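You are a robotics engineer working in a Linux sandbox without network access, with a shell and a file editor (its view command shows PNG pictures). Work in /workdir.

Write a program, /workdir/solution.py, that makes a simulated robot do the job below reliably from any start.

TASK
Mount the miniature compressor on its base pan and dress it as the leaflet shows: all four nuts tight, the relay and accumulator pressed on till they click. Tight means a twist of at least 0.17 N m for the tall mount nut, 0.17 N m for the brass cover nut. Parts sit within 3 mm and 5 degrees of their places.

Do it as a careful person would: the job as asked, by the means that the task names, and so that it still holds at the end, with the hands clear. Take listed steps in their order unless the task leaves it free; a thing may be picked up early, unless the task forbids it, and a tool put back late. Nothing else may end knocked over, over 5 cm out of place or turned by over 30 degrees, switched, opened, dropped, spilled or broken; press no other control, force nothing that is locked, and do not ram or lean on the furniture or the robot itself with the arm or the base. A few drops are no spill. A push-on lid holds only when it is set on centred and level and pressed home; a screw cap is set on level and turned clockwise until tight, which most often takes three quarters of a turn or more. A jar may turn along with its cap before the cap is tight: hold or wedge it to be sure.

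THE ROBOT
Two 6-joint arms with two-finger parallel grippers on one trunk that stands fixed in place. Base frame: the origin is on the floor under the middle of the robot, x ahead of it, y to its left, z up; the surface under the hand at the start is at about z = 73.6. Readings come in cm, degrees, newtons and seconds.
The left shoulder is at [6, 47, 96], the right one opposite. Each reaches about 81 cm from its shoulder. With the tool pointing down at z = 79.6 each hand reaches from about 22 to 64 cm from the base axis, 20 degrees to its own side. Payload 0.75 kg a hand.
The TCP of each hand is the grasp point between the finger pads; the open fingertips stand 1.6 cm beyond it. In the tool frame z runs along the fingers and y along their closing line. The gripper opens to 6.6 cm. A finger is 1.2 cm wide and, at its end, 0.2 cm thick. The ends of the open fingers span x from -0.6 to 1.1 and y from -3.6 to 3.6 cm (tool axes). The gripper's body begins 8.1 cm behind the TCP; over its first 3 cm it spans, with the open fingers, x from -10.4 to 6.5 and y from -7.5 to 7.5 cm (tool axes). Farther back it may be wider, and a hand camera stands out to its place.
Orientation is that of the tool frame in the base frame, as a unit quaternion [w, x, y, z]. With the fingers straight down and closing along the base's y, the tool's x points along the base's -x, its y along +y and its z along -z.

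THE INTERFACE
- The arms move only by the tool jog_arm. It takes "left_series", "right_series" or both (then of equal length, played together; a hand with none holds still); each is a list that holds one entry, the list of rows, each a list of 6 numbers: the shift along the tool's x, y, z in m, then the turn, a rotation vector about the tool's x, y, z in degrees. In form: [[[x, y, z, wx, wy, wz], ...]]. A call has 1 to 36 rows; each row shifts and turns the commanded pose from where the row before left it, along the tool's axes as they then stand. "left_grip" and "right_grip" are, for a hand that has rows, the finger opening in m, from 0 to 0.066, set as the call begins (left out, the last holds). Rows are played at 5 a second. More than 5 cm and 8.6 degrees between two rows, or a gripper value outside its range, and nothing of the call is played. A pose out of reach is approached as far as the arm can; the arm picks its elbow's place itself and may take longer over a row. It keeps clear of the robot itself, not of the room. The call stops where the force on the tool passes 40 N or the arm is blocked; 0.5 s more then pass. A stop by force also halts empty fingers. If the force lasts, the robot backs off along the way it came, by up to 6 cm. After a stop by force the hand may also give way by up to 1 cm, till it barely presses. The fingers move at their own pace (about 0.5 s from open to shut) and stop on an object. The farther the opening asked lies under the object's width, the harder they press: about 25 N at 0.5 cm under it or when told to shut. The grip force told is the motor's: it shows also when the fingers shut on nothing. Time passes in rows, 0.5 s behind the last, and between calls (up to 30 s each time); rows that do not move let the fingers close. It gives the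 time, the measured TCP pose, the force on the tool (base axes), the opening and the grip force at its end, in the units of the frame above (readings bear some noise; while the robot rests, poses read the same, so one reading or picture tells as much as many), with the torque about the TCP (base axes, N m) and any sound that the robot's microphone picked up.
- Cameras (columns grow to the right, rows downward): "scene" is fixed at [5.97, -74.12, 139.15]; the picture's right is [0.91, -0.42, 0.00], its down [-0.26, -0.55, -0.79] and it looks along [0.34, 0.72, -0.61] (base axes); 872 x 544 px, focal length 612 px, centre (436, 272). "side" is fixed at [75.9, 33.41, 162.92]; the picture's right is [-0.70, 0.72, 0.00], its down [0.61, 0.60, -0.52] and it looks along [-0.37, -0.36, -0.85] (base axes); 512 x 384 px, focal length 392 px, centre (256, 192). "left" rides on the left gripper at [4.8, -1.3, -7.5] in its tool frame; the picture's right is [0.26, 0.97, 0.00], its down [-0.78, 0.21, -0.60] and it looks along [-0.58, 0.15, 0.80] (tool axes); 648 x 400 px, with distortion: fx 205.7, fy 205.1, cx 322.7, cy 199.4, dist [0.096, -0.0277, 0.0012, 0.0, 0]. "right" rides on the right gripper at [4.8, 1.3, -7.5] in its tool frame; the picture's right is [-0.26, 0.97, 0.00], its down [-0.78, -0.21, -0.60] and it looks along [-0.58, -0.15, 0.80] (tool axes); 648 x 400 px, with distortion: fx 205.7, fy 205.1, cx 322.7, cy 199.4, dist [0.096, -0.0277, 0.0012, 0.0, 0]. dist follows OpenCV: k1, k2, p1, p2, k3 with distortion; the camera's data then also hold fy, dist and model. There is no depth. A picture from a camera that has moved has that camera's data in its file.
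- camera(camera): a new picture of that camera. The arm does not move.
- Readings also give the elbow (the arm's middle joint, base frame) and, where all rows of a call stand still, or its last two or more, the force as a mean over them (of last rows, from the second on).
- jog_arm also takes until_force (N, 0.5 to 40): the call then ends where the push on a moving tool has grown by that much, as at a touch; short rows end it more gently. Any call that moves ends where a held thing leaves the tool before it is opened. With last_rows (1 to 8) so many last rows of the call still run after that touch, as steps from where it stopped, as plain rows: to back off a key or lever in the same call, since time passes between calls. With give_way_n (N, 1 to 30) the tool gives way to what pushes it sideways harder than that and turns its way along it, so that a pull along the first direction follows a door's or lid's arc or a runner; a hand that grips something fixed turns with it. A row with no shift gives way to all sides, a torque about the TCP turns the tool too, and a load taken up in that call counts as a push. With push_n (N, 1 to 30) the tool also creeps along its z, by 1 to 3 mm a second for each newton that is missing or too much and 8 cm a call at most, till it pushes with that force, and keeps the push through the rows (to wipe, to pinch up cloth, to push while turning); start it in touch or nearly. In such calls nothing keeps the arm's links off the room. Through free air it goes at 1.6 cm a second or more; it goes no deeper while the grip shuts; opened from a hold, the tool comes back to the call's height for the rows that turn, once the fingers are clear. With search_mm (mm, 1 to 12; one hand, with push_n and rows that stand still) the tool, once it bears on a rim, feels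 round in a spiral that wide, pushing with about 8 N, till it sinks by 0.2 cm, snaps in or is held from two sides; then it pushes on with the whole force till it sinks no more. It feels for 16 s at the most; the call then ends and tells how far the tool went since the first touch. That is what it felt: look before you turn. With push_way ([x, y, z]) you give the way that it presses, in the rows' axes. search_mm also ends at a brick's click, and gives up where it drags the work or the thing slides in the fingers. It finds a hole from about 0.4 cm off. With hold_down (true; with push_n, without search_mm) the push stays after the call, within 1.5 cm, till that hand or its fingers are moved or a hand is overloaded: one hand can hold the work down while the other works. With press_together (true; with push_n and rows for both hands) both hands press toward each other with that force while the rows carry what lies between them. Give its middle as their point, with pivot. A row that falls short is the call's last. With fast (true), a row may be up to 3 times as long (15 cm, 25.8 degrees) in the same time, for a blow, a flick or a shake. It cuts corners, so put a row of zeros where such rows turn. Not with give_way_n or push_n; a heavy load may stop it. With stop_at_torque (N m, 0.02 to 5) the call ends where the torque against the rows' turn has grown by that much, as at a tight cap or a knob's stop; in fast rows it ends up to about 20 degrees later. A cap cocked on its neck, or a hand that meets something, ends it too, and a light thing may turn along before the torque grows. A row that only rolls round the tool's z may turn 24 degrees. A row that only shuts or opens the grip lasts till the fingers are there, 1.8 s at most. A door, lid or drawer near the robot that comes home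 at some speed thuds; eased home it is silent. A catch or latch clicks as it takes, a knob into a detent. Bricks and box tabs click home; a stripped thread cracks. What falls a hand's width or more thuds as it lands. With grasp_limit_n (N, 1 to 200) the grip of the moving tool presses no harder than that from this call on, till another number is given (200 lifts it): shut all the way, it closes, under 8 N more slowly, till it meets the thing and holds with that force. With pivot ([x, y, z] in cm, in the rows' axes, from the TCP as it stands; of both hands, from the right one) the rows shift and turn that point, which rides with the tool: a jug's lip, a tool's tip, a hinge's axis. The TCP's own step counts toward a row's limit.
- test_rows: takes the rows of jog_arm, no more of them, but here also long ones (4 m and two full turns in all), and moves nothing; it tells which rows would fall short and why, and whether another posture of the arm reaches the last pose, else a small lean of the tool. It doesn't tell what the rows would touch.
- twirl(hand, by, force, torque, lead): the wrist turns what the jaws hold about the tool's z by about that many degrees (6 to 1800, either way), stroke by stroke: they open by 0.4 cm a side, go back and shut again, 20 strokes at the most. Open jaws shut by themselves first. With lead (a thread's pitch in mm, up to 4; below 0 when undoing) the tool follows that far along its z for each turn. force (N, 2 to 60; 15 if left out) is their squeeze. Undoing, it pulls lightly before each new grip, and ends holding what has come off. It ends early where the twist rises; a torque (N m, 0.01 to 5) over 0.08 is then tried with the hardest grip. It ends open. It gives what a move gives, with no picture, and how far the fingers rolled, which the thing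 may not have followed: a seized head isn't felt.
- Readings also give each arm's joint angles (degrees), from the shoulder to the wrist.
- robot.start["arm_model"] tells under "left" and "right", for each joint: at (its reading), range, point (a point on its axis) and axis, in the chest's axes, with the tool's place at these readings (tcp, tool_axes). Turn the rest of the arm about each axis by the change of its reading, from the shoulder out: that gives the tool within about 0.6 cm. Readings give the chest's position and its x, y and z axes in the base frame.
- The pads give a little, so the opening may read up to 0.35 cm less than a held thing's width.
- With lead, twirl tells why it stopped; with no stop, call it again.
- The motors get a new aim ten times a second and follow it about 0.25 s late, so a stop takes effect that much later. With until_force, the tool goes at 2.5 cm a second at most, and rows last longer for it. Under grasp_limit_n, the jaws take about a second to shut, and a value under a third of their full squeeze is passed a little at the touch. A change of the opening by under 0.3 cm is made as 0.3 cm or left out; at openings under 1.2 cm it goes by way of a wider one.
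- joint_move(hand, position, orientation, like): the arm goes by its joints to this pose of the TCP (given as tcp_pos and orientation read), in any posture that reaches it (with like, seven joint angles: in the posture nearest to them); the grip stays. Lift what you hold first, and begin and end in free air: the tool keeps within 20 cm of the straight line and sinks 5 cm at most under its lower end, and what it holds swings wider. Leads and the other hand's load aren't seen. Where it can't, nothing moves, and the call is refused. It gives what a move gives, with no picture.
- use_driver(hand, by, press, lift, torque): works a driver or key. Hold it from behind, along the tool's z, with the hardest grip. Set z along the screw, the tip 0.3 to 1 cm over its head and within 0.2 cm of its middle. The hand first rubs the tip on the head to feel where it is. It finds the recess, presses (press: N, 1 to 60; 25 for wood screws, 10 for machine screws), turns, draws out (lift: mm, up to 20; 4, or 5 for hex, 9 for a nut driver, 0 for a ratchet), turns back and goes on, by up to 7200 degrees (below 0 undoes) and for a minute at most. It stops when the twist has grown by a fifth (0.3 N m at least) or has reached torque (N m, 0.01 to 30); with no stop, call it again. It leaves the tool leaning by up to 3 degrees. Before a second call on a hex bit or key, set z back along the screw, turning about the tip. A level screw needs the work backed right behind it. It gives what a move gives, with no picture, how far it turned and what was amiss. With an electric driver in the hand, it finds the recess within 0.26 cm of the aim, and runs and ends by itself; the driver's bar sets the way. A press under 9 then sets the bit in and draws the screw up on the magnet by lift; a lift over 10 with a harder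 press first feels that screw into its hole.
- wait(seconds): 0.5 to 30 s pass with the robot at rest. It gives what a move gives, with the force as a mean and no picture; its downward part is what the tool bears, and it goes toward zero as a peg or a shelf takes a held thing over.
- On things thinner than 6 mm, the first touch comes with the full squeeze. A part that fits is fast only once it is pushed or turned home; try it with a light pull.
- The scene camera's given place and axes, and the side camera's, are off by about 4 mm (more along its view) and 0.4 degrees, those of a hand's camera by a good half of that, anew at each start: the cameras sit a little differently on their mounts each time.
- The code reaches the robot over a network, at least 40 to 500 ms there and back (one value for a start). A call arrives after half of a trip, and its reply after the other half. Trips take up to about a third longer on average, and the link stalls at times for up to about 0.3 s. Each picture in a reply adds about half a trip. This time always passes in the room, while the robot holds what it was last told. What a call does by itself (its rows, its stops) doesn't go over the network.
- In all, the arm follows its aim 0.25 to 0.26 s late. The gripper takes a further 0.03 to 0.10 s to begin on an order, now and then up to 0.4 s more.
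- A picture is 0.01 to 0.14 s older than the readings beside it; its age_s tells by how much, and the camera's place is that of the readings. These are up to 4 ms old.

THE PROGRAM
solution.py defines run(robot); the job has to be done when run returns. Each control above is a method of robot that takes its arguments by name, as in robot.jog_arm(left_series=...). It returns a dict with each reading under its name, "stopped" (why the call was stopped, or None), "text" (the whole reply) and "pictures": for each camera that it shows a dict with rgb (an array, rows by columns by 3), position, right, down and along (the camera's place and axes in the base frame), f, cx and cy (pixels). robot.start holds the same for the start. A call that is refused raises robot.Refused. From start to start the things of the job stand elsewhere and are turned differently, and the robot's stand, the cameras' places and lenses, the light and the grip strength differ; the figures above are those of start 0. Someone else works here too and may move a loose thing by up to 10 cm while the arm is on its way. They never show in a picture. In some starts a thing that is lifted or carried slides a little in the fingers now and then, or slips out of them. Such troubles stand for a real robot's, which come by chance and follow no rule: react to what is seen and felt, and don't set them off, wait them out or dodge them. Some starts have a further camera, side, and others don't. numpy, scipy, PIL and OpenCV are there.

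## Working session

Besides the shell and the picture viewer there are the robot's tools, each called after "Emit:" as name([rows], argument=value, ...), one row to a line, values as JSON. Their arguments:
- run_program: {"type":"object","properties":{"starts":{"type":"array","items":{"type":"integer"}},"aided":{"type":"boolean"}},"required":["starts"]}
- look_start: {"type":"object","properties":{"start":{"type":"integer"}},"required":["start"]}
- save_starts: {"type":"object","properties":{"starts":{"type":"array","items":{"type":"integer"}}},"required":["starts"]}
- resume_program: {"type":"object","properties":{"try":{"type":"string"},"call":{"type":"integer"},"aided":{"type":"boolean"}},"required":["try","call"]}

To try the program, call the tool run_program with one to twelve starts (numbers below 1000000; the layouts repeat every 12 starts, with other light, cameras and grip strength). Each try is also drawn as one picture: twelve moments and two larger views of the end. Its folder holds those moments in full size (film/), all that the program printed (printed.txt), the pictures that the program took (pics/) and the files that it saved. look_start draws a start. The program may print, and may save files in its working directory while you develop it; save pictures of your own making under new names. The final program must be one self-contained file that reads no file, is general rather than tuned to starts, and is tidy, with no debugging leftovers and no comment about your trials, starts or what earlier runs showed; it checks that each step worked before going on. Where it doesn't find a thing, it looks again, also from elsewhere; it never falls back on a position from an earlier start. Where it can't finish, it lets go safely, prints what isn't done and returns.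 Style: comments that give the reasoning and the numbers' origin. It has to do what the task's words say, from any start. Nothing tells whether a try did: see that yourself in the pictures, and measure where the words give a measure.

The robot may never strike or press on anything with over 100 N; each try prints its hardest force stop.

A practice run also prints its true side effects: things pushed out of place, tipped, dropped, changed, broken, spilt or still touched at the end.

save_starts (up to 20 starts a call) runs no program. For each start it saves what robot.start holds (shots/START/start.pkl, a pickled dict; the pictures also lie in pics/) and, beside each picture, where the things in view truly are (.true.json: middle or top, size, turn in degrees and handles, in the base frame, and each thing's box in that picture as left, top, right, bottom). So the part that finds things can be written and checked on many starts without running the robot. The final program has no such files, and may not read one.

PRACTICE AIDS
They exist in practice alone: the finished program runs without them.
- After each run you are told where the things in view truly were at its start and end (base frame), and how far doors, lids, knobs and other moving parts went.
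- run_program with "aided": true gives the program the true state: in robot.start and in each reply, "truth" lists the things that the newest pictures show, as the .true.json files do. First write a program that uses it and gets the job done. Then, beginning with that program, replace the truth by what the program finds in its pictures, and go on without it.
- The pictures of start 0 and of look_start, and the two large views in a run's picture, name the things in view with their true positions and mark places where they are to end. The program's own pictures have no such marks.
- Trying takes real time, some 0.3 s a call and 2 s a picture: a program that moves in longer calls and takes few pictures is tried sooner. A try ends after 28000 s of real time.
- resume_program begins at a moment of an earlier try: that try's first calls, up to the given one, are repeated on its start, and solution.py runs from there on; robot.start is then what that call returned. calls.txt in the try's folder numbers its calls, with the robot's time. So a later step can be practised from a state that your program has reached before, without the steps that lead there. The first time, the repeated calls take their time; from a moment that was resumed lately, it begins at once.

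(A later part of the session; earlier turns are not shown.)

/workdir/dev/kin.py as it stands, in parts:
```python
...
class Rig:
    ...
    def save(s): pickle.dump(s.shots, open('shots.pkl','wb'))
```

```bash
cd /workdir && ls runs/041_start88/film; ls runs/041_start88/pics | sed -n '1,6p'; awk '$2>1400 && $2<2500' runs/041_start88/calls.txt | awk '{printf "%s:%s:%s ", $1,int($2),substr($4,1,3)} END{print ""}' | fold -w 250; cat runs/041_start88/pics/$(ls runs/041_start88/pics | grep json | sed -n 300p); cat mont.py
```

```text
00_0s.png
01_95s.png
02_200s.png
03_401s.png
04_769s.png
05_1063s.png
06_1464s.png
07_1803s.png
08_2467s.png
09_3403s.png
10_3771s.png
11_4345s.png
000_left.json
000_left.png
000_right.json
000_right.png
000_scene.json
000_scene.png
599:1400:cam 600:1403:jog 601:1404:jog 602:1406:jog 603:1407:jog 604:1409:jog 605:1410:jog 606:1411:jog 607:1413:jog 608:1415:jog 609:1417:jog 610:1423:jog 611:1429:jog 612:1430:jog 613:1431:cam 614:1435:jog 615:1435:cam 616:1443:jog 617:1446:jog 618
:1447:cam 619:1452:jog 620:1452:cam 621:1459:jog 622:1459:cam 623:1464:jog 624:1464:cam 625:1469:jog 626:1469:cam 627:1474:jog 628:1474:cam 629:1478:jog 630:1485:jog 631:1486:cam 632:1488:jog 633:1490:jog 634:1491:jog 635:1492:jog 636:1495:jog 637:14
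98:jog 638:1498:cam 639:1503:jog 640:1503:cam 641:1505:jog 642:1506:jog 643:1507:jog 644:1508:jog 645:1510:jog 646:1511:jog 647:1512:jog 648:1513:jog 649:1514:jog 650:1516:jog 651:1517:jog 652:1518:jog 653:1519:jog 654:1521:jog 655:1521:cam 656:1523:
jog 657:1524:jog 658:1526:jog 659:1527:jog 660:1528:jog 661:1530:jog 662:1532:jog 663:1534:jog 664:1534:cam 665:1541:jog 666:1546:jog 667:1547:jog 668:1548:cam 669:1553:jog 670:1553:cam 671:1561:jog 672:1563:jog 673:1563:cam 674:1572:jog 675:1574:jog
 676:1574:cam 677:1579:jog 678:1587:jog 679:1587:cam 680:1589:jog 681:1590:jog 682:1591:jog 683:1593:jog 684:1595:jog 685:1596:jog 686:1597:jog 687:1598:jog 688:1599:jog 689:1602:jog 690:1604:jog 691:1604:cam 692:1609:jog 693:1611:jog 694:1612:jog 69
5:1613:jog 696:1615:jog 697:1617:jog 698:1619:jog 699:1625:jog 700:1631:jog 701:1633:jog 702:1633:cam 703:1637:jog 704:1638:cam 705:1646:jog 706:1649:jog 707:1649:cam 708:1654:jog 709:1655:cam 710:1661:jog 711:1661:cam 712:1666:jog 713:1666:cam 714:1
671:jog 715:1672:cam 716:1676:jog 717:1676:cam 718:1681:jog 719:1688:jog 720:1688:cam 721:1690:jog 722:1692:jog 723:1693:jog 724:1697:jog 725:1699:jog 726:1699:cam 727:1705:jog 728:1705:cam 729:1707:jog 730:1708:jog 731:1709:jog 732:1711:jog 733:1712
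:jog 734:1712:cam 735:1714:jog 736:1715:jog 737:1717:jog 738:1718:jog 739:1720:jog 740:1722:jog 741:1724:jog 742:1725:cam 743:1729:jog 744:1734:jog 745:1736:jog 746:1736:cam 747:1740:jog 748:1740:cam 749:1748:jog 750:1749:cam 751:1752:jog 752:1753:ca
m 753:1757:jog 754:1762:jog 755:1763:cam 756:1765:jog 757:1766:jog 758:1768:jog 759:1769:jog 760:1771:jog 761:1772:jog 762:1774:jog 763:1775:cam 764:1777:jog 765:1779:jog 766:1781:jog 767:1782:jog 768:1783:jog 769:1785:jog 770:1786:jog 771:1788:jog 7
72:1791:jog 773:1797:jog 774:1803:jog 775:1805:jog 776:1805:cam 777:1810:jog 778:1810:cam 779:1818:jog 780:1818:cam 781:1822:jog 782:1822:cam 783:1830:jog 784:1830:cam 785:1835:jog 786:1835:cam 787:1840:jog 788:1840:cam 789:1845:jog 790:1845:cam 791:
1849:jog 792:1856:jog 793:1857:cam 794:1859:jog 795:1861:jog 796:1862:jog 797:1864:jog 798:1866:jog 799:1867:cam 800:1874:jog 801:1875:cam 802:1877:jog 803:1878:jog 804:1879:jog 805:1880:jog 806:1881:jog 807:1883:jog 808:1884:jog 809:1886:jog 810:189
2:jog 811:1893:jog 812:1895:jog 813:1897:jog 814:1898:joi 815:1900:jog 816:1902:jog 817:1904:jog 818:1905:jog 819:1907:jog 820:1907:cam 821:1910:jog 822:1910:cam 823:1912:jog 824:1914:jog 825:1916:jog 826:1918:jog 827:1922:jog 828:1923:jog 829:1927:j
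og 830:1928:jog 831:1930:jog 832:1933:jog 833:1937:jog 834:1939:jog 835:1942:jog 836:1944:jog 837:1946:jog 838:1951:jog 839:1952:jog 840:1956:jog 841:1957:jog 842:1959:jog 843:1962:jog 844:1966:jog 845:1968:jog 846:1971:jog 847:1973:jog 848:1974:jog 
849:1977:jog 850:1985:jog 851:1987:jog 852:1990:jog 853:1992:jog 854:1993:jog 855:1996:jog 856:2004:jog 857:2005:joi 858:2007:jog 859:2008:jog 860:2010:jog 861:2010:cam 862:2012:jog 863:2013:cam 864:2015:jog 865:2016:jog 866:2018:jog 867:2019:jog 868
:2021:jog 869:2023:jog 870:2024:jog 871:2026:jog 872:2028:jog 873:2029:jog 874:2031:jog 875:2032:jog 876:2034:jog 877:2036:jog 878:2037:jog 879:2039:jog 880:2041:jog 881:2042:jog 882:2044:jog 883:2046:jog 884:2048:jog 885:2048:cam 886:2052:jog 887:20
54:jog 888:2054:cam 889:2058:jog 890:2058:cam 891:2062:jog 892:2062:cam 893:2067:jog 894:2067:cam 895:2075:jog 896:2076:cam 897:2083:jog 898:2084:cam 899:2089:jog 900:2089:cam 901:2095:jog 902:2095:cam 903:2097:jog 904:2105:jog 905:2106:cam 906:2108:
jog 907:2110:jog 908:2111:jog 909:2112:jog 910:2113:jog 911:2114:jog 912:2115:jog 913:2117:jog 914:2119:jog 915:2121:jog 916:2122:joi 917:2124:jog 918:2127:jog 919:2131:jog 920:2134:jog 921:2134:cam 922:2137:jog 923:2138:cam 924:2141:jog 925:2142:cam
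 926:2145:jog 927:2146:cam 928:2150:jog 929:2150:cam 930:2154:jog 931:2155:cam 932:2159:jog 933:2159:cam 934:2163:jog 935:2163:cam 936:2167:jog 937:2168:cam 938:2171:jog 939:2171:cam 940:2175:jog 941:2175:cam 942:2179:jog 943:2179:cam 944:2184:jog 94
5:2184:cam 946:2188:jog 947:2188:cam 948:2195:jog 949:2195:cam 950:2200:jog 951:2203:jog 952:2203:cam 953:2206:jog 954:2207:cam 955:2210:jog 956:2211:cam 957:2214:jog 958:2214:cam 959:2219:jog 960:2219:cam 961:2223:jog 962:2223:cam 963:2228:jog 964:2
228:cam 965:2232:jog 966:2232:cam 967:2236:jog 968:2237:cam 969:2240:jog 970:2240:cam 971:2244:jog 972:2244:cam 973:2248:jog 974:2248:cam 975:2252:jog 976:2253:cam 977:2256:jog 978:2257:cam 979:2263:jog 980:2263:cam 981:2268:jog 982:2288:jog 983:2289
:cam 984:2293:jog 985:2293:cam 986:2297:jog 987:2298:cam 988:2306:jog 989:2308:jog 990:2308:cam 991:2314:jog 992:2314:cam 993:2319:jog 994:2320:cam 995:2323:jog 996:2323:cam 997:2327:jog 998:2328:cam 999:2330:jog 1000:2331:cam 1001:2334:jog 1002:2334
:cam 1003:2337:jog 1004:2337:cam 1005:2344:jog 1006:2344:cam 1007:2346:jog 1008:2346:cam 1009:2351:jog 1010:2351:cam 1011:2358:jog 1012:2358:cam 1013:2362:jog 1014:2362:cam 1015:2365:jog 1016:2366:cam 1017:2370:jog 1018:2370:cam 1019:2374:jog 1020:23
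75:cam 1021:2379:jog 1022:2379:cam 1023:2387:jog 1024:2387:cam 1025:2390:jog 1026:2391:cam 1027:2393:jog 1028:2394:cam 1029:2396:jog 1030:2397:cam 1031:2404:jog 1032:2405:cam 1033:2408:jog 1034:2408:cam 1035:2411:jog 1036:2411:cam 1037:2415:jog 1038:
2415:cam 1039:2422:jog 1040:2422:cam 1041:2425:jog 1042:2425:cam 1043:2428:jog 1044:2428:cam 1045:2432:jog 1046:2433:cam 1047:2437:jog 1048:2438:cam 1049:2442:jog 1050:2442:cam 1051:2446:jog 1052:2446:cam 1053:2451:jog 1054:2451:cam 1055:2458:jog 105
6:2458:cam 1057:2462:jog 1058:2462:cam 1059:2467:jog 1060:2467:cam 1061:2470:jog 1062:2470:cam 1063:2476:jog 1064:2476:cam 1065:2483:jog 1066:2483:cam 1067:2486:jog 1068:2487:cam 1069:2489:jog 1070:2490:cam 1071:2494:jog 1072:2494:cam 1073:2498:jog 1
074:2498:cam 
{"position": [35.72, -25.82, 89.99], "right": [-0.393, 0.9125, 0.113], "down": [0.4929, 0.1053, 0.8637], "along": [0.7762, 0.3952, -0.4912], "f": 205.7, "cx": 322.7, "cy": 199.4, "fy": 205.1, "dist": [0.096, -0.0277, 0.0012, 0.0, 0], "model": "radial", "age_s": 0.084}import sys,cv2,numpy as np,os
# mont.py out cols scale [crop=x0,y0,x1,y1] [rot] files...
out,cols,sc=sys.argv[1],int(sys.argv[2]),float(sys.argv[3]); fs=sys.argv[4:]
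crop=None;rot=False
if fs[0].startswith('crop='): crop=list(map(int,fs.pop(0)[5:].split(',')))
if fs[0]=='rot': rot=True; fs.pop(0)
ims=[]
for f in fs:
    im=cv2.imread(f)
    if crop: im=im[crop[1]:crop[3],crop[0]:crop[2]]
    if rot: im=im[::-1,::-1]
    im=cv2.resize(im,None,fx=sc,fy=sc,interpolation=cv2.INTER_CUBIC if sc>1 else cv2.INTER_AREA)
    if ims: im=cv2.resize(im,ims[0].shape[1::-1],interpolation=cv2.INTER_AREA)
    cv2.putText(im,os.path.basename(f)[:-4],(3,12),0,0.45,(0,255,255),1); ims.append(im)
while len(ims)%cols: ims.append(0*ims[0])
cv2.imwrite(out,np.vstack([np.hstack(ims[i:i+cols]) for i in range(0,len(ims),cols)]))
```

```bash
cd /workdir && python3 -c "
from PIL import Image
import glob
f=sorted(glob.glob('runs/041_start88/film/*.png'));ims=[Image.open(f[i]) for i in (0,6,7,8)];w,h=ims[0].size;print(w,h)
m=Image.new('RGB',(2*w,2*h))
for i,a in enumerate(ims): m.paste(a,(i%2*w,i//2*h))
m.save('v/m.png')"
```

```text
640 400
```

View /workdir/v/m.png

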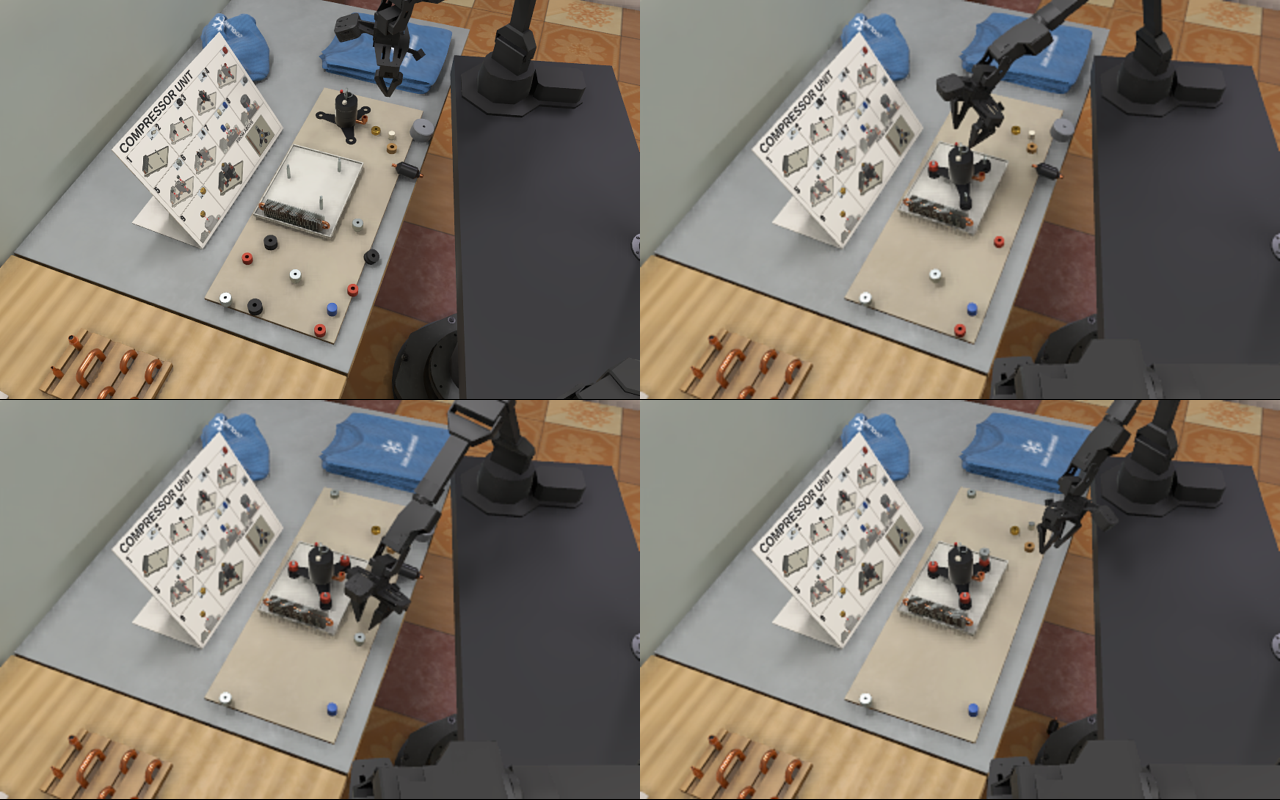

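```bash
cd /workdir && ls runs/041_start88/pics | grep png | awk -F_ '{print $1}' | tail -1; for c in 896 905 921; do awk -v c=$c '$1<=c && $4=="camera"{n++} END{print c,n}' runs/041_start88/calls.txt; done; awk '$1>1074' runs/041_start88/calls.txt | awk '{if($4=="camera"){n++; if(j>=6) print "jogs",j,"before call",$1,"t",$2,"pic+",n; j=0} else j++}'; awk '$1<=1074 && $4=="camera"{n++} END{print n}' runs/041_start88/calls.txt
```

```text
998
896 247
905 251
921 252
jogs 7 before call 1106 t 2574.6 pic+ 12
jogs 9 before call 1116 t 2595.4 pic+ 13
jogs 11 before call 1292 t 3042.1 pic+ 92
jogs 11 before call 1485 t 3512.6 pic+ 179
jogs 6 before call 1697 t 4034.2 pic+ 276
327
```

```bash
cd /workdir && P=runs/041_start88/pics; ls $P | grep png | sort -n | awk -F_ '$1>=885 && $1<=925' | tr '\n' ' '; python3 mont.py v/m.png 3 1 $(ls $P | grep png | sort -n | awk -F_ '($1>=888 && $1<=894) || $1==905 || $1==1098 || $1==1106 || $1==1280 || $1==1473' | sed "s|^|$P/|")
```

```text
923_right.png 925_right.png 
```

View /workdir/v/m.png

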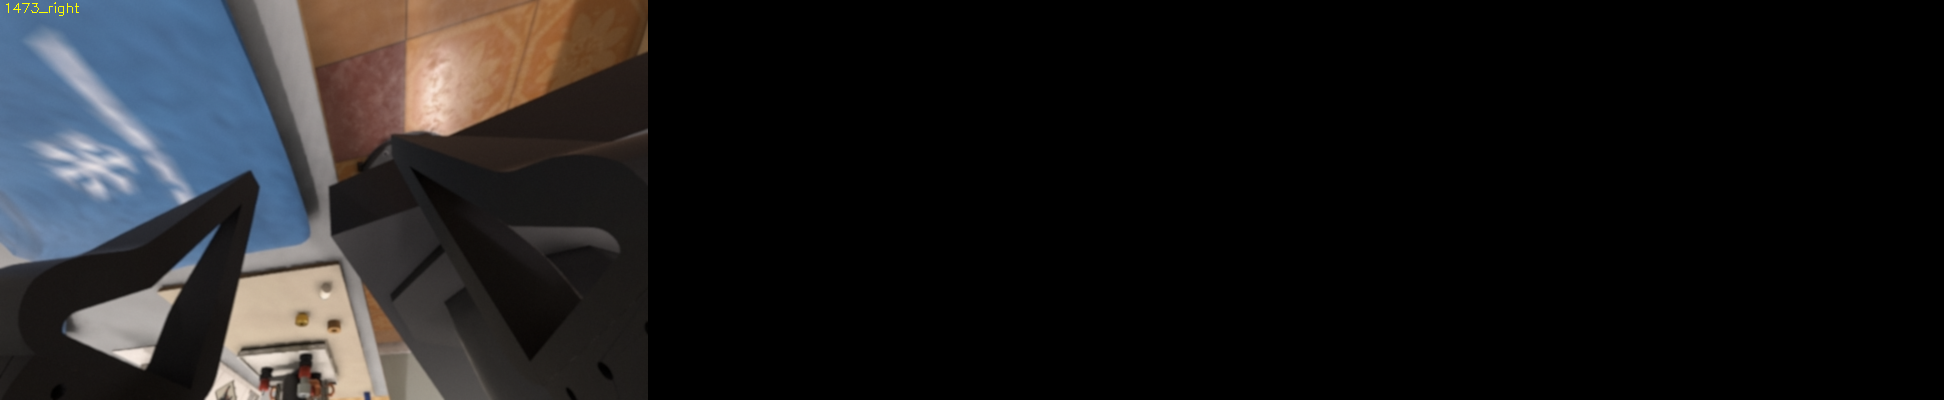

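```bash
cd /workdir && cat > solution.py <<'EOF'
def run(robot):
    s=robot.start
    print(s['text'][-1500:])
    r=robot.camera(camera='right')
    for c in ('right','scene'):
        for t in robot.camera(camera=c).get('truth',[]): print(c,t['name'],t['centre'],t['yaw'],t['tilt'])
EOF
```

```text
(no output)
```

Emit:
resume_program(try="041_start88", call=912, aided=true)

```text
start 88: the program ran to its end; ended at 2117 s after 3 calls; force stops 0; side effects: accumulator on the floor; terminal cover on the floor; picture: runs/042_start88/film.png
truly, at the start (base frame, cm): miniature compressor middle [46.7, -39.8, 80.6], turned -103.0 degrees; black rubber mount middle [35.5, 2.9, 75.4], turned 4.0 degrees; red rubber bush middle [38.8, 11.8, 75.6], turned 148.0 degrees; black rubber mount middle [58.1, 2.1, 75.7], turned -6.0 degrees; red rubber bush middle [44.4, 21.7, 75.6], turned -146.0 degrees; black rubber mount middle [58.3, 18.2, 75.7], turned -54.0 degrees; red rubber bush middle [62.4, 6.8, 75.6], turned -81.0 degrees; overload protector middle [33.0, -34.7, 75.8], turned -167.0 degrees; round terminal cover middle [25.2, -37.5, 76.0], turned -169.0 degrees; tall mount nut middle [51.1, 10.4, 76.1], turned -115.0 degrees; tall mount nut middle [64.4, 17.6, 76.1], turned -81.0 degrees; tall mount nut middle [39.2, -4.5, 76.1], turned 156.0 degrees; suction accumulator middle [28.5, -22.9, 76.0], turned 165.0 degrees; blue start relay middle [42.6, 16.9, 75.9], turned -129.0 degrees; brass cover nut middle [37.2, -36.1, 75.6], turned 166.0 degrees; beige kit board middle [47.2, -14.8, 75.1], turned -103.0 degrees
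truly, at the end (base frame, cm): miniature compressor middle [50.3, -16.8, 83.7], turned -105.0 degrees; black rubber mount middle [47.1, -9.4, 77.0], turned -121.0 degrees; red rubber bush middle [47.2, -9.4, 79.0], turned 42.0 degrees; black rubber mount middle [55.9, -18.3, 77.0], turned -5.0 degrees; red rubber bush middle [43.9, -21.4, 79.0], turned -178.0 degrees; black rubber mount middle [43.8, -21.5, 77.0], turned -139.0 degrees; red rubber bush middle [55.9, -18.2, 79.0], turned 149.0 degrees; overload protector middle [33.1, -36.5, 75.8], turned 175.0 degrees; round terminal cover middle [-130.2, 16.8, 2.8], turned -53.0 degrees; tall mount nut middle [43.9, -21.4, 81.1], turned -28.0 degrees; tall mount nut middle [64.4, 17.7, 76.1], turned -81.0 degrees; tall mount nut middle [50.0, -49.4, 75.2], turned 94.0 degrees; suction accumulator middle [18.4, -17.9, 1.5], turned -17.0 degrees; blue start relay middle [42.5, 16.8, 75.9], turned -129.0 degrees; brass cover nut middle [37.2, -35.9, 75.7], turned 165.0 degrees; folded work shirt middle [38.5, -71.2, 74.8], turned -105.0 degrees
clock: 2115.7
left_tcp_pos: [33.45, 52.0, 109.74]
left_orientation: [0.003, -0.09, 0.996, 0.004]
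left_force: [0.3, -0.4, 1.9]
left_moment: [-0.03, 0.09, 0.01]
left_gripper_width: 3.88
left_grip_force: 0.1
left_joint angles: [-10.1, -15.1, 0.0, 99.0, -0.4, 95.8, 0.2]
left_elbow: [4.0, 46.6, 126.51]
right_tcp_pos: [49.61, -49.68, 76.76]
right_orientation: [-0.007, 0.173, 0.985, 0.021]
right_force: [-4.2, 0.6, 1.4]
right_moment: [0.0, -0.11, -0.01]
right_gripper_width: 3.92
right_grip_force: 0.1
right_joint angles: [-4.6, 34.8, 0.0, 98.3, 3.3, 47.6, 13.1]
right_elbow: [27.89, -48.8, 117.21]
right joints allow a turn about the tool's z of: [160.0, -180.0]
chest position: [-0.0, 0.0, 96.01]
chest axes: [[1.0, 0.0, 0.0], [0.0, 1.0, 0.0], [0.0, 0.0, 1.0]]
heard: thud, thud, thud
right miniature compressor [50.3, -16.8, 83.7] -105.0 0
right black rubber mount [47.1, -9.4, 77.0] -121.0 0
right red rubber bush [47.2, -9.4, 79.0] 42.0 0
right black rubber mount [55.9, -18.3, 77.0] -5.0 0
right red rubber bush [43.9, -21.4, 79.0] -178.0 0
right black rubber mount [43.8, -21.5, 77.0] -139.0 0
right red rubber bush [55.9, -18.2, 79.0] 149.0 0
right overload protector [33.1, -36.5, 75.8] 175.0 90
right round terminal cover [-119.2, 2.2, 2.8] -53.0 90
right tall mount nut [43.9, -21.4, 81.1] -28.0 0
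right tall mount nut [64.4, 17.7, 76.1] -81.0 0
right tall mount nut [50.0, -49.4, 75.2] 94.0 0
right suction accumulator [18.4, -17.9, 1.5] -17.0 90
right blue start relay [42.5, 16.8, 75.9] -129.0 0
right brass cover nut [37.2, -35.9, 75.7] 165.0 0
right folded work shirt [38.5, -71.2, 74.8] -105.0 0
scene miniature compressor [50.3, -16.8, 83.7] -105.0 0
scene black rubber mount [47.1, -9.4, 77.0] -121.0 0
scene red rubber bush [47.2, -9.4, 79.0] 42.0 0
scene black rubber mount [55.9, -18.3, 77.0] -5.0 0
scene red rubber bush [43.9, -21.4, 79.0] -178.0 0
scene black rubber mount [43.8, -21.5, 77.0] -139.0 0
scene red rubber bush [55.9, -18.2, 79.0] 149.0 0
scene overload protector [33.1, -36.5, 75.8] 175.0 90
scene round terminal cover [-125.8, 10.9, 2.8] 127.0 90
scene tall mount nut [43.9, -21.4, 81.1] -28.0 0
scene tall mount nut [64.4, 17.7, 76.1] -81.0 0
scene tall mount nut [50.0, -49.4, 75.2] 94.0 0
scene suction accumulator [18.4, -17.9, 1.5] -17.0 90
scene blue start relay [42.5, 16.8, 75.9] -129.0 0
scene brass cover nut [37.2, -35.9, 75.7] 165.0 0
scene folded work shirt [38.5, -71.2, 74.8] -105.0 0
```

Emit:
resume_program(try="041_start88", call=903, aided=true)

```text
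start 88: the program ran to its end; ended at 2099 s after 3 calls; force stops 0; side effects: none; picture: runs/043_start88/film.png
truly, at the start (base frame, cm): miniature compressor middle [46.7, -39.8, 80.6], turned -103.0 degrees; black rubber mount middle [35.5, 2.9, 75.4], turned 4.0 degrees; red rubber bush middle [38.8, 11.8, 75.6], turned 148.0 degrees; black rubber mount middle [58.1, 2.1, 75.7], turned -6.0 degrees; red rubber bush middle [44.4, 21.7, 75.6], turned -146.0 degrees; black rubber mount middle [58.3, 18.2, 75.7], turned -54.0 degrees; red rubber bush middle [62.4, 6.8, 75.6], turned -81.0 degrees; overload protector middle [33.0, -34.7, 75.8], turned -167.0 degrees; round terminal cover middle [25.2, -37.5, 76.0], turned -169.0 degrees; tall mount nut middle [51.1, 10.4, 76.1], turned -115.0 degrees; tall mount nut middle [64.4, 17.6, 76.1], turned -81.0 degrees; tall mount nut middle [39.2, -4.5, 76.1], turned 156.0 degrees; suction accumulator middle [28.5, -22.9, 76.0], turned 165.0 degrees; blue start relay middle [42.6, 16.9, 75.9], turned -129.0 degrees; brass cover nut middle [37.2, -36.1, 75.6], turned 166.0 degrees; beige kit board middle [47.2, -14.8, 75.1], turned -103.0 degrees
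truly, at the end (base frame, cm): miniature compressor middle [50.3, -16.8, 83.7], turned -105.0 degrees; black rubber mount middle [47.1, -9.5, 77.0], turned -120.0 degrees; red rubber bush middle [47.2, -9.5, 79.0], turned 42.0 degrees; black rubber mount middle [55.9, -18.3, 77.0], turned -5.0 degrees; red rubber bush middle [43.9, -21.5, 79.0], turned -178.0 degrees; black rubber mount middle [43.8, -21.5, 77.0], turned -139.0 degrees; red rubber bush middle [56.0, -18.3, 79.0], turned 150.0 degrees; overload protector middle [33.0, -34.7, 75.9], turned -167.0 degrees; round terminal cover middle [25.1, -37.5, 76.1], turned -169.0 degrees; tall mount nut middle [43.9, -21.5, 81.1], turned -28.0 degrees; tall mount nut middle [64.4, 17.6, 76.1], turned -81.0 degrees; tall mount nut middle [49.5, -49.4, 75.2], turned 93.0 degrees; suction accumulator middle [28.4, -22.6, 76.0], turned 136.0 degrees; blue start relay middle [42.6, 16.9, 75.9], turned -129.0 degrees; brass cover nut middle [37.2, -36.1, 75.7], turned 166.0 degrees; base pan middle [50.4, -15.2, 77.8], turned -105.0 degrees
clock: 2097.8
left_tcp_pos: [33.43, 52.0, 109.75]
left_orientation: [0.003, -0.09, 0.996, 0.004]
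left_force: [0.2, -0.4, 1.9]
left_mean force: [0.37, 0.13, 0.72]
left_moment: [0.0, 0.1, 0.0]
left_gripper_width: 3.88
left_grip_force: 0.1
left_joint angles: [-10.1, -15.1, 0.0, 99.0, -0.4, 95.8, 0.2]
left_elbow: [4.0, 46.57, 126.5]
right_tcp_pos: [49.87, -21.61, 87.79]
right_orientation: [-0.197, 0.869, -0.444, 0.092]
right_force: [0.6, 0.4, 2.2]
right_mean force: [0.63, 0.23, 1.87]
right_moment: [-0.08, 0.08, 0.05]
right_gripper_width: 3.92
right_grip_force: 0.0
right_joint angles: [28.5, 22.0, 0.0, 99.6, 7.1, 33.8, -102.5]
right_elbow: [20.69, -39.01, 121.59]
right joints allow a turn about the tool's z of: [270.0, -70.0]
chest position: [-0.0, 0.0, 96.01]
chest axes: [[1.0, 0.0, 0.0], [0.0, 1.0, 0.0], [0.0, 0.0, 1.0]]
right miniature compressor [50.3, -16.8, 83.7] -105.0 0
right black rubber mount [47.1, -9.5, 77.0] -120.0 0
right red rubber bush [47.2, -9.5, 79.0] 42.0 0
right black rubber mount [55.9, -18.3, 77.0] -5.0 0
right red rubber bush [43.9, -21.5, 79.0] -178.0 0
right black rubber mount [43.8, -21.5, 77.0] -139.0 0
right red rubber bush [56.0, -18.3, 79.0] 150.0 0
right overload protector [33.0, -34.7, 75.9] -167.0 0
right round terminal cover [25.1, -37.5, 76.1] -169.0 14
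right tall mount nut [43.9, -21.5, 81.1] -28.0 0
right tall mount nut [64.4, 17.6, 76.1] -81.0 0
right tall mount nut [49.5, -49.4, 75.2] 93.0 0
right suction accumulator [28.4, -22.6, 76.0] 136.0 74
right blue start relay [42.6, 16.9, 75.9] -129.0 0
right brass cover nut [37.2, -36.1, 75.7] 166.0 0
right base pan [50.4, -15.2, 77.8] -105.0 0
scene miniature compressor [50.3, -16.8, 83.7] -105.0 0
scene black rubber mount [47.1, -9.5, 77.0] -120.0 0
scene red rubber bush [47.2, -9.5, 79.0] 42.0 0
scene black rubber mount [55.9, -18.3, 77.0] -5.0 0
scene red rubber bush [43.9, -21.5, 79.0] -178.0 0
scene black rubber mount [43.8, -21.5, 77.0] -139.0 0
scene red rubber bush [56.0, -18.3, 79.0] 150.0 0
scene overload protector [33.0, -34.7, 75.9] -167.0 0
scene round terminal cover [25.1, -37.5, 76.1] -169.0 14
scene tall mount nut [43.9, -21.5, 81.1] -28.0 0
scene tall mount nut [64.4, 17.6, 76.1] -81.0 0
scene tall mount nut [49.5, -49.4, 75.2] 93.0 0
scene suction accumulator [28.4, -22.6, 76.0] 136.0 74
scene blue start relay [42.6, 16.9, 75.9] -129.0 0
scene brass cover nut [37.2, -36.1, 75.7] 166.0 0
scene base pan [50.4, -15.2, 77.8] -105.0 0
```

```bash
cd /workdir; ls runs/041_start88/pics | grep png | sort -n | awk -F_ '{printf "%s%s ",$1,substr($2,1,1)}' | cut -c1-1500; ls runs/042_start88/pics runs/042_start88/film
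```

```text
000l 000r 000s 000s 005l 007l 010l 012l 015l 017l 020l 022l 025l 027l 030l 032l 035l 037l 040l 044r 047r 049r 052r 054r 057r 059r 062r 064r 067r 069r 072r 074r 077r 079r 084r 086r 089r 093r 097r 102r 114l 116l 118l 121l 123l 125l 128l 130l 132l 134l 137l 139l 141l 143l 146l 149r 151r 153r 156r 158r 160r 163r 165r 167r 169r 171r 174r 176r 178r 180r 184r 186r 188r 191r 210l 212l 215l 217l 219l 221l 223l 225l 228l 230l 232l 234l 236l 238l 241l 244r 246r 248r 250r 252r 255r 257r 259r 261r 263r 265r 267r 270r 272r 274r 277l 280l 282l 285l 288l 295l 305l 307l 309l 312l 315r 317r 319r 321r 324r 331r 333r 346r 360r 363l 365l 367l 370l 374r 376r 378r 380r 383r 391r 393r 398r 411r 415l 417l 419l 421l 424l 433l 446l 448l 450l 453l 458r 460r 462r 464r 467r 475r 477r 482r 496r 499r 501r 504r 511r 513r 515r 517r 519r 522r 537r 539r 553r 556l 558l 561l 564l 567l 574l 587r 589r 593r 595r 597r 599r 601r 603r 606r 611r 615r 622r 631r 635l 637l 639l 642l 645l 654l 668r 670r 673r 675r 677r 680r 682r 684r 687r 694r 696r 711r 720r 725l 727l 730l 733l 736l 748l 760r 762r 765r 767r 769r 771r 773r 775r 778r 784r 786r 793r 801r 805l 807l 809l 811l 814l 822l 836r 838r 840r 842r 844r 846r 848r 850r 853r 859r 861r 881r 883r 923r 925r 947r 950r 952r 954r 956r 958r 960r 962r 964r 967r 984l 986l 988l 990l 992l 994l 996l 998l 1000l 1002l 1004l 1006l 1008l 1010l 1012l 1015r 1017r 1019r 1021r 1023r 1026r 1028r 1030r 1032r 1034r 1036r 1038r 1040r 1042r 1044r 1047r 1049r 1051r 1054r 1056r 1058r 1060r 1062r 1064r
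runs/042_start88/film:
00_0s.png
01_67s.png
02_112s.png
03_226s.png
04_357s.png
05_558s.png
06_769s.png
07_1063s.png
08_1319s.png
09_1626s.png
10_1899s.png
11_2117s.png

runs/042_start88/pics:
977_right.json
977_right.png
978_right.json
978_right.png
979_scene.json
979_scene.png
```

```bash
cd /workdir && F=runs/042_start88/film; python3 mont.py v/m.png 4 2 crop=280,50,480,210 $F/03* $F/04* runs/041_start88/film/03* $F/05* $F/06* $F/07* $F/08* runs/041_start88/film/06* $F/09* $F/10* runs/043_start88/film/11* $F/11*
```

```text
(no output)
```

View /workdir/v/m.png

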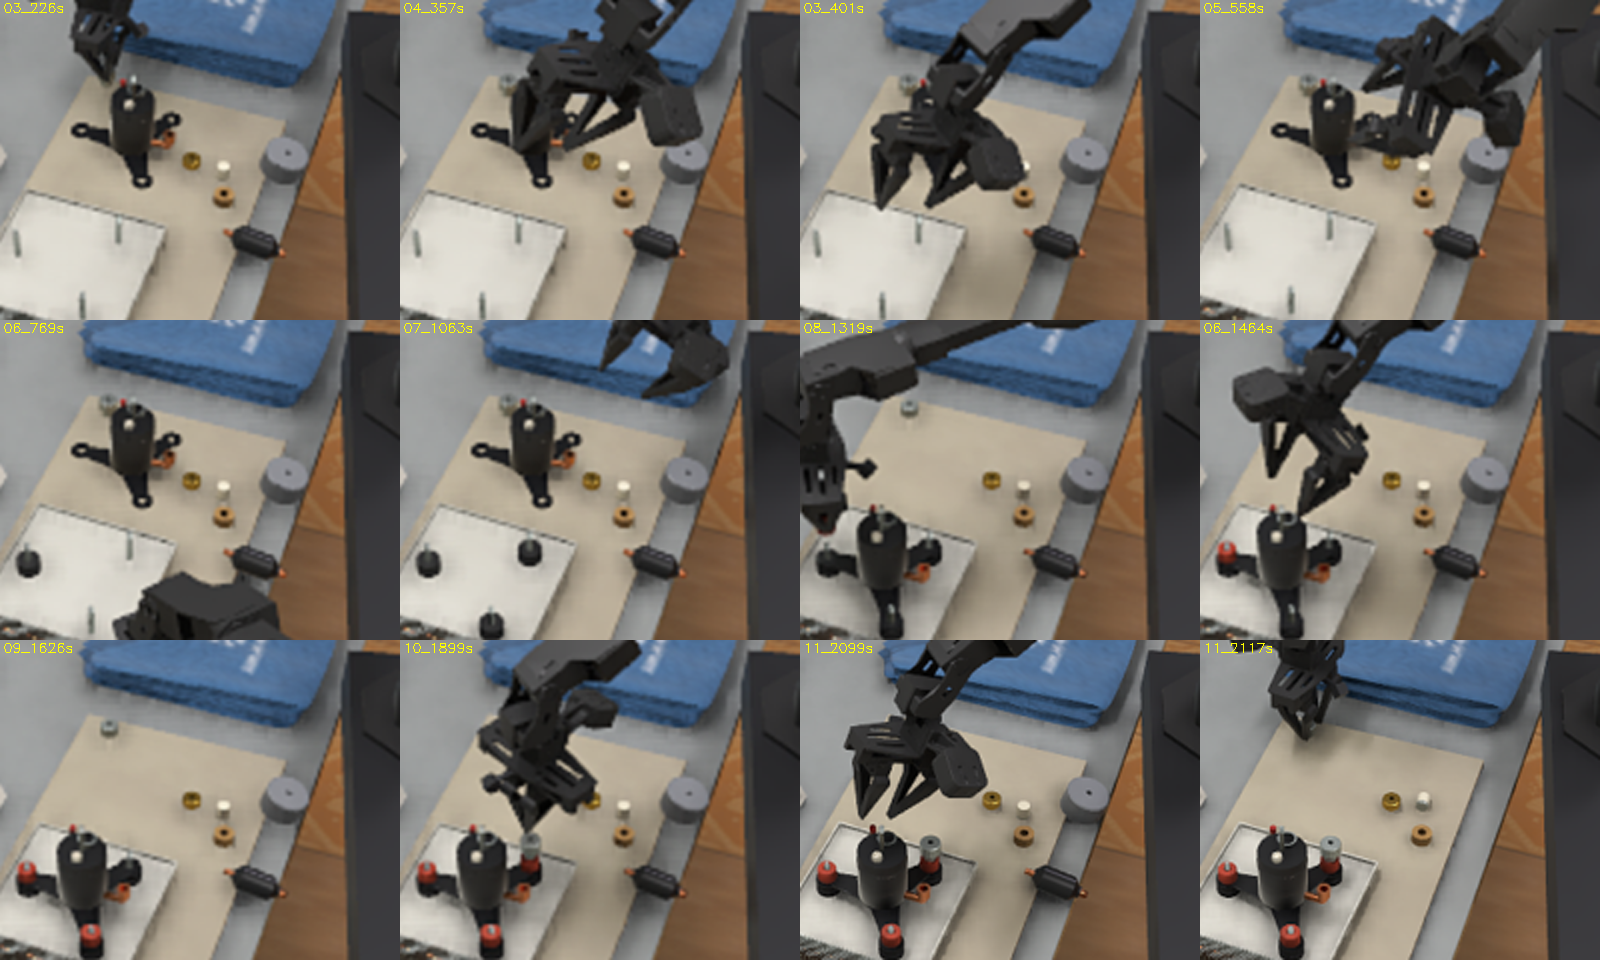

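```bash
cd /workdir && awk '$2>185 && $2<250' runs/041_start88/calls.txt | awk '{printf "%s:%s:%s ", $1,$2,substr($4,1,3)} END{print ""}'; for r in runs/0{40_start76,38_start64,35_start52,34_start40}; do grep -m1 -n "^LEG" $r/log.txt | cut -c1-200; grep -m1 -B12 "set down" $r/log.txt | cut -c1-150; grep "INSPECT tall" $r/log.txt | cut -c1-200 | head -4; done
```

```text
69:187.8:jog 70:188.1:cam 71:196.3:jog 72:200.0:jog 73:200.3:cam 74:205.1:jog 75:211.1:jog 76:211.4:cam 77:213.2:jog 78:215.4:jog 79:217.2:jog 80:219.2:jog 81:219.5:cam 82:225.9:jog 83:227.8:jog 84:229.2:jog 85:230.6:jog 86:232.2:jog 87:234.0:jog 88:236.6:jog 89:240.8:jog 90:243.8:jog 91:244.2:cam 92:247.3:jog 93:247.6:cam 
44:LEG tall nut [39.5  -4.61 76.16] right [ 0.  0. -1.] stop [ 49.87 -49.44  75.8 ] [ 0.01 -0.01  1.  ] cpu 43.55
     # 79 jog_arm r 1  226.70 [39.28, -4.67, 78.41] F [1.2, 1.0, 1.7] w 3.90 0.10  right joints allow a turn about the tool's z of: [170.0, -170.0]
  take miss [0.07 0.04 0.04]
     # 80 jog_arm r 4 {'grasp_limit_n': 200, 'right_grip': 0.0} 228.70 [39.19, -4.73, 78.3] F [-0.5, -0.4, 2.0] w 2.38 33.20  right joints allow a tur
     # 81 jog_arm r 7  231.00 [39.19, -4.75, 80.22] F [0.8, 0.3, -4.0] w 2.38 33.00  right joints allow a turn about the tool's z of: [170.0, -170.0]
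  refit tall nut [-0.09  0.    0.02] [ 0.06  3.85 -0.03] 0.54 60 snap3
  hold False [39.31 -4.78 78.03] 0.54 TRUE [39.2, -4.6, 78.2] y156 t1
     # 83 jog_arm r 27  238.20 [49.95, -49.21, 79.83] F [0.5, 0.8, 0.9] w 2.38 33.40  right joints allow a turn about the tool's z of: [170.0, -180.0]
     # 84 jog_arm r 5  240.20 [49.87, -49.2, 78.53] F [0.6, 0.7, 0.8] w 2.38 33.00  right joints allow a turn about the tool's z of: [170.0, -180.0]
     # 85 jog_arm r 3  241.80 [49.9, -49.21, 78.14] F [0.9, 0.2, 2.1] w 2.38 33.30  right joints allow a turn about the tool's z of: [170.0, -180.0]
    lower 0.23 [0.06 0.12 0.24] [0.9 0.2 2.1]
     # 86 jog_arm r 3  243.40 [49.94, -49.21, 78.03] F [-3.0, 0.5, 9.9] w 2.38 32.50  right joints allow a turn about the tool's z of: [170.0, -180.0]
    lower -0.17 [0.1  0.12 0.13] [-3.   0.5  9.9]
  set down 0.13
INSPECT tall nut [39.33 -4.67 76.18] [-0.16 -0.06  0.02] 2.30 0.52 59.10 snap1  TRUE [39.2, -4.5, 76.2] y156 t0
INSPECT tall nut [51.2  10.26 76.2 ] [ 0.02 -0.03  0.02] 4.01 0.55 63.98 snap95  TRUE [51.1, 10.4, 76.2] y-115 t0
INSPECT tall nut [38.58 -0.74 76.23] [0.   0.01 0.01] 2.15 0.53 62.13 snap98  TRUE [38.4, -0.6, 76.2] y-113 t0
INSPECT tall nut [ 49.94 -49.38  75.78] [-0.03 -0.06 -0.14] 3.62 0.63 63.23 snap109  TRUE [49.9, -49.1, 76.2] y98 t0
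44:LEG tall nut [39.43 -4.65 75.85] right [ 0.  0. -1.] stop [ 49.82 -49.52  75.58] [ 0.01 -0.    1.  ] cpu 49.24
     # 82 jog_arm r 4 {'grasp_limit_n': 200, 'right_grip': 0.0} 197.60 [39.25, -4.71, 77.94] F [1.4, 1.8, 0.3] w 2.39 33.10  right joints allow a turn
     # 83 jog_arm r 6  199.30 [39.34, -4.59, 80.12] F [1.2, 2.0, -3.7] w 2.39 32.90  right joints allow a turn about the tool's z of: [160.0, -180.0]
  refit tall nut [ 0.   -0.02 -0.04] [-0.33  3.09  0.02] 0.54 63 snap3
  hold False [39.4  -4.63 78.04] 0.58 TRUE [39.4, -4.4, 78.1] y156 t2
     # 85 jog_arm r 27  205.50 [50.07, -49.45, 79.63] F [1.2, 0.3, 1.2] w 2.39 33.10  right joints allow a turn about the tool's z of: [170.0, -180.0]
     # 86 jog_arm r 5  207.10 [50.03, -49.41, 78.3] F [1.1, -0.3, 1.0] w 2.39 32.60  right joints allow a turn about the tool's z of: [170.0, -180.0]
     # 87 jog_arm r 3  208.20 [50.05, -49.45, 77.86] F [1.6, 0.1, 1.1] w 2.39 32.90  right joints allow a turn about the tool's z of: [160.0, -180.0]
    lower 0.35 [0.17 0.02 0.31] [1.6 0.1 1.1]
     # 88 jog_arm r 3  209.40 [50.05, -49.45, 77.66] F [-1.1, 0.4, 4.7] w 2.39 33.20  right joints allow a turn about the tool's z of: [170.0, -180.0]
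    lower -0.05 [0.17 0.03 0.11] [-1.1  0.4  4.7]
     # 89 jog_arm r 3  210.60 [50.09, -49.44, 77.61] F [-4.0, 0.2, 12.9] w 2.39 32.90  right joints allow a turn about the tool's z of: [170.0, -180.0
    lower -0.45 [0.21 0.04 0.06] [-4.   0.2 12.9]
  set down 0.06
INSPECT tall nut [39.3  -4.7  75.85] [-0.12 -0.05  0.  ] 1.65 0.49 55.34 snap1  TRUE [39.2, -4.5, 75.9] y156 t0
INSPECT tall nut [51.2  10.24 75.9 ] [0.12 0.05 0.01] 2.64 0.51 58.10 snap91  TRUE [51.1, 10.4, 75.9] y-115 t0
INSPECT tall nut [38.49 -0.73 75.89] [ 0.11 -0.05 -0.03] 2.49 0.53 62.42 snap94  TRUE [38.4, -0.6, 75.9] y-120 t0
INSPECT tall nut [ 50.03 -49.47  75.39] [-0.01  0.02 -0.25] 1.18 0.64 63.18 snap105  TRUE [50.0, -49.3, 75.9] y103 t0
54:LEG tall nut [39.39 -4.66 76.77] right [ 0.  0. -1.] stop [ 49.84 -49.51  76.51] [ 0.01 -0.01  1.  ] cpu 45.47
     # 68 jog_arm r 6  201.30 [39.19, -4.78, 78.93] F [0.1, 0.8, 0.5] w 3.89 0.00  right joints allow a turn about the tool's z of: [160.0, -180.0]
  take miss [-0.01 -0.06 -0.01]
     # 69 jog_arm r 4 {'grasp_limit_n': 200, 'right_grip': 0.0} 203.10 [39.18, -4.78, 78.92] F [-2.1, -4.3, 1.8] w 2.40 32.40  right joints allow a tu
     # 70 jog_arm r 6  205.20 [39.39, -4.59, 81.16] F [5.3, 6.0, -2.7] w 2.40 32.80  right joints allow a turn about the tool's z of: [160.0, -180.0]
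  refit tall nut [ 0.02 -0.01  0.  ] [-0.26  3.14  0.01] 0.61 59 snap3
  hold False [39.59 -4.57 79.02] 0.44 TRUE [39.5, -4.4, 79.1] y156 t1
     # 72 jog_arm r 27  212.00 [49.46, -49.19, 80.37] F [0.1, 0.8, 1.8] w 2.40 33.40  right joints allow a turn about the tool's z of: [150.0, -190.0]
     # 73 jog_arm r 5  213.80 [49.69, -49.2, 79.13] F [-3.6, 0.9, 0.8] w 2.40 32.90  right joints allow a turn about the tool's z of: [150.0, -190.0]
     # 74 jog_arm r 3  215.30 [49.87, -49.34, 78.72] F [-3.6, 0.9, 1.2] w 2.40 33.40  right joints allow a turn about the tool's z of: [150.0, -190.0]
    lower 0.16 [0.07 0.07 0.15] [-3.6  0.9  1.2]
     # 75 jog_arm r 3  216.80 [50.02, -49.35, 78.67] F [-1.5, 0.7, 14.6] w 2.40 33.00  right joints allow a turn about the tool's z of: [150.0, -190.0
    lower -0.24 [0.23 0.07 0.09] [-1.5  0.7 14.6]
  set down 0.09
INSPECT tall nut [39.31 -4.67 76.79] [-0.08 -0.01  0.02] 2.48 0.48 52.94 snap1  TRUE [39.2, -4.5, 76.8] y156 t0
INSPECT tall nut [51.1  10.23 76.89] [ 0.   -0.02  0.08] 1.89 0.47 46.04 snap102  TRUE [51.1, 10.4, 76.8] y-115 t0
INSPECT tall nut [38.54 -0.71 76.81] [ 0.05  0.02 -0.06] 2.33 0.50 55.18 snap105  TRUE [38.4, -0.6, 76.8] y-116 t0
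INSPECT tall nut [ 50.05 -49.41  76.38] [-0.03  0.04 -0.22] 1.02 0.63 61.78 snap116  TRUE [50.0, -49.3, 76.8] y87 t0
54:LEG tall nut [39.5  -4.73 76.88] right [ 0.  0. -1.] stop [ 49.91 -49.59  76.75] [ 0.01 -0.    1.  ] cpu 42.01
     # 72 jog_arm r 1  177.90 [39.26, -4.78, 79.09] F [-1.7, -2.8, -0.6] w 3.89 0.00  right joints allow a turn about the tool's z of: [170.0, -170.0]
  take miss [ 0.04 -0.02 -0.1 ]
     # 73 jog_arm r 4 {'grasp_limit_n': 200, 'right_grip': 0.0} 179.50 [39.37, -4.64, 79.1] F [2.1, 2.0, 0.5] w 2.37 32.60  right joints allow a turn 
     # 74 jog_arm r 6  181.30 [39.47, -4.53, 81.06] F [1.3, 0.5, -2.8] w 2.37 32.90  right joints allow a turn about the tool's z of: [170.0, -170.0]
  refit tall nut [ 0.04 -0.01  0.05] [-0.21  3.66 -0.  ] 0.57 62 snap3
  hold False [39.58 -4.61 78.99] 0.85 TRUE [39.5, -4.4, 79.0] y155 t0
     # 76 jog_arm r 27  187.50 [49.97, -49.38, 80.7] F [0.0, 0.4, 1.3] w 2.37 32.60  right joints allow a turn about the tool's z of: [170.0, -180.0]
     # 77 jog_arm r 5  189.10 [49.91, -49.44, 79.38] F [-0.7, 0.3, 0.9] w 2.37 32.80  right joints allow a turn about the tool's z of: [170.0, -180.0]
     # 78 jog_arm r 3  190.30 [49.97, -49.45, 78.89] F [-2.9, 0.9, 0.8] w 2.37 32.80  right joints allow a turn about the tool's z of: [170.0, -180.0]
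    lower 0.26 [ 0.04 -0.01  0.18] [-2.9  0.9  0.8]
     # 79 jog_arm r 3  191.50 [50.12, -49.49, 78.85] F [-0.2, 0.4, 12.2] w 2.37 32.70  right joints allow a turn about the tool's z of: [170.0, -180.0
    lower -0.14 [ 0.2  -0.04  0.13] [-0.2  0.4 12.2]
  set down 0.13
INSPECT tall nut [39.33 -4.75 77.05] [-0.17 -0.01  0.18] 2.06 0.49 53.29 snap1  TRUE [39.2, -4.5, 77.1] y156 t0
INSPECT tall nut [51.17 10.23 76.99] [-0.01  0.03 -0.02] 3.58 0.51 57.68 snap76  TRUE [51.1, 10.4, 77.1] y-115 t0
INSPECT tall nut [38.63 -0.84 77.05] [-0.01  0.01  0.13] 2.58 0.54 63.86 snap79  TRUE [38.5, -0.6, 77.1] y-140 t0
INSPECT tall nut [ 50.13 -49.54  76.71] [ 0.02  0.09 -0.17] 2.94 0.59 57.38 snap87  TRUE [50.1, -49.3, 77.1] y97 t0
```

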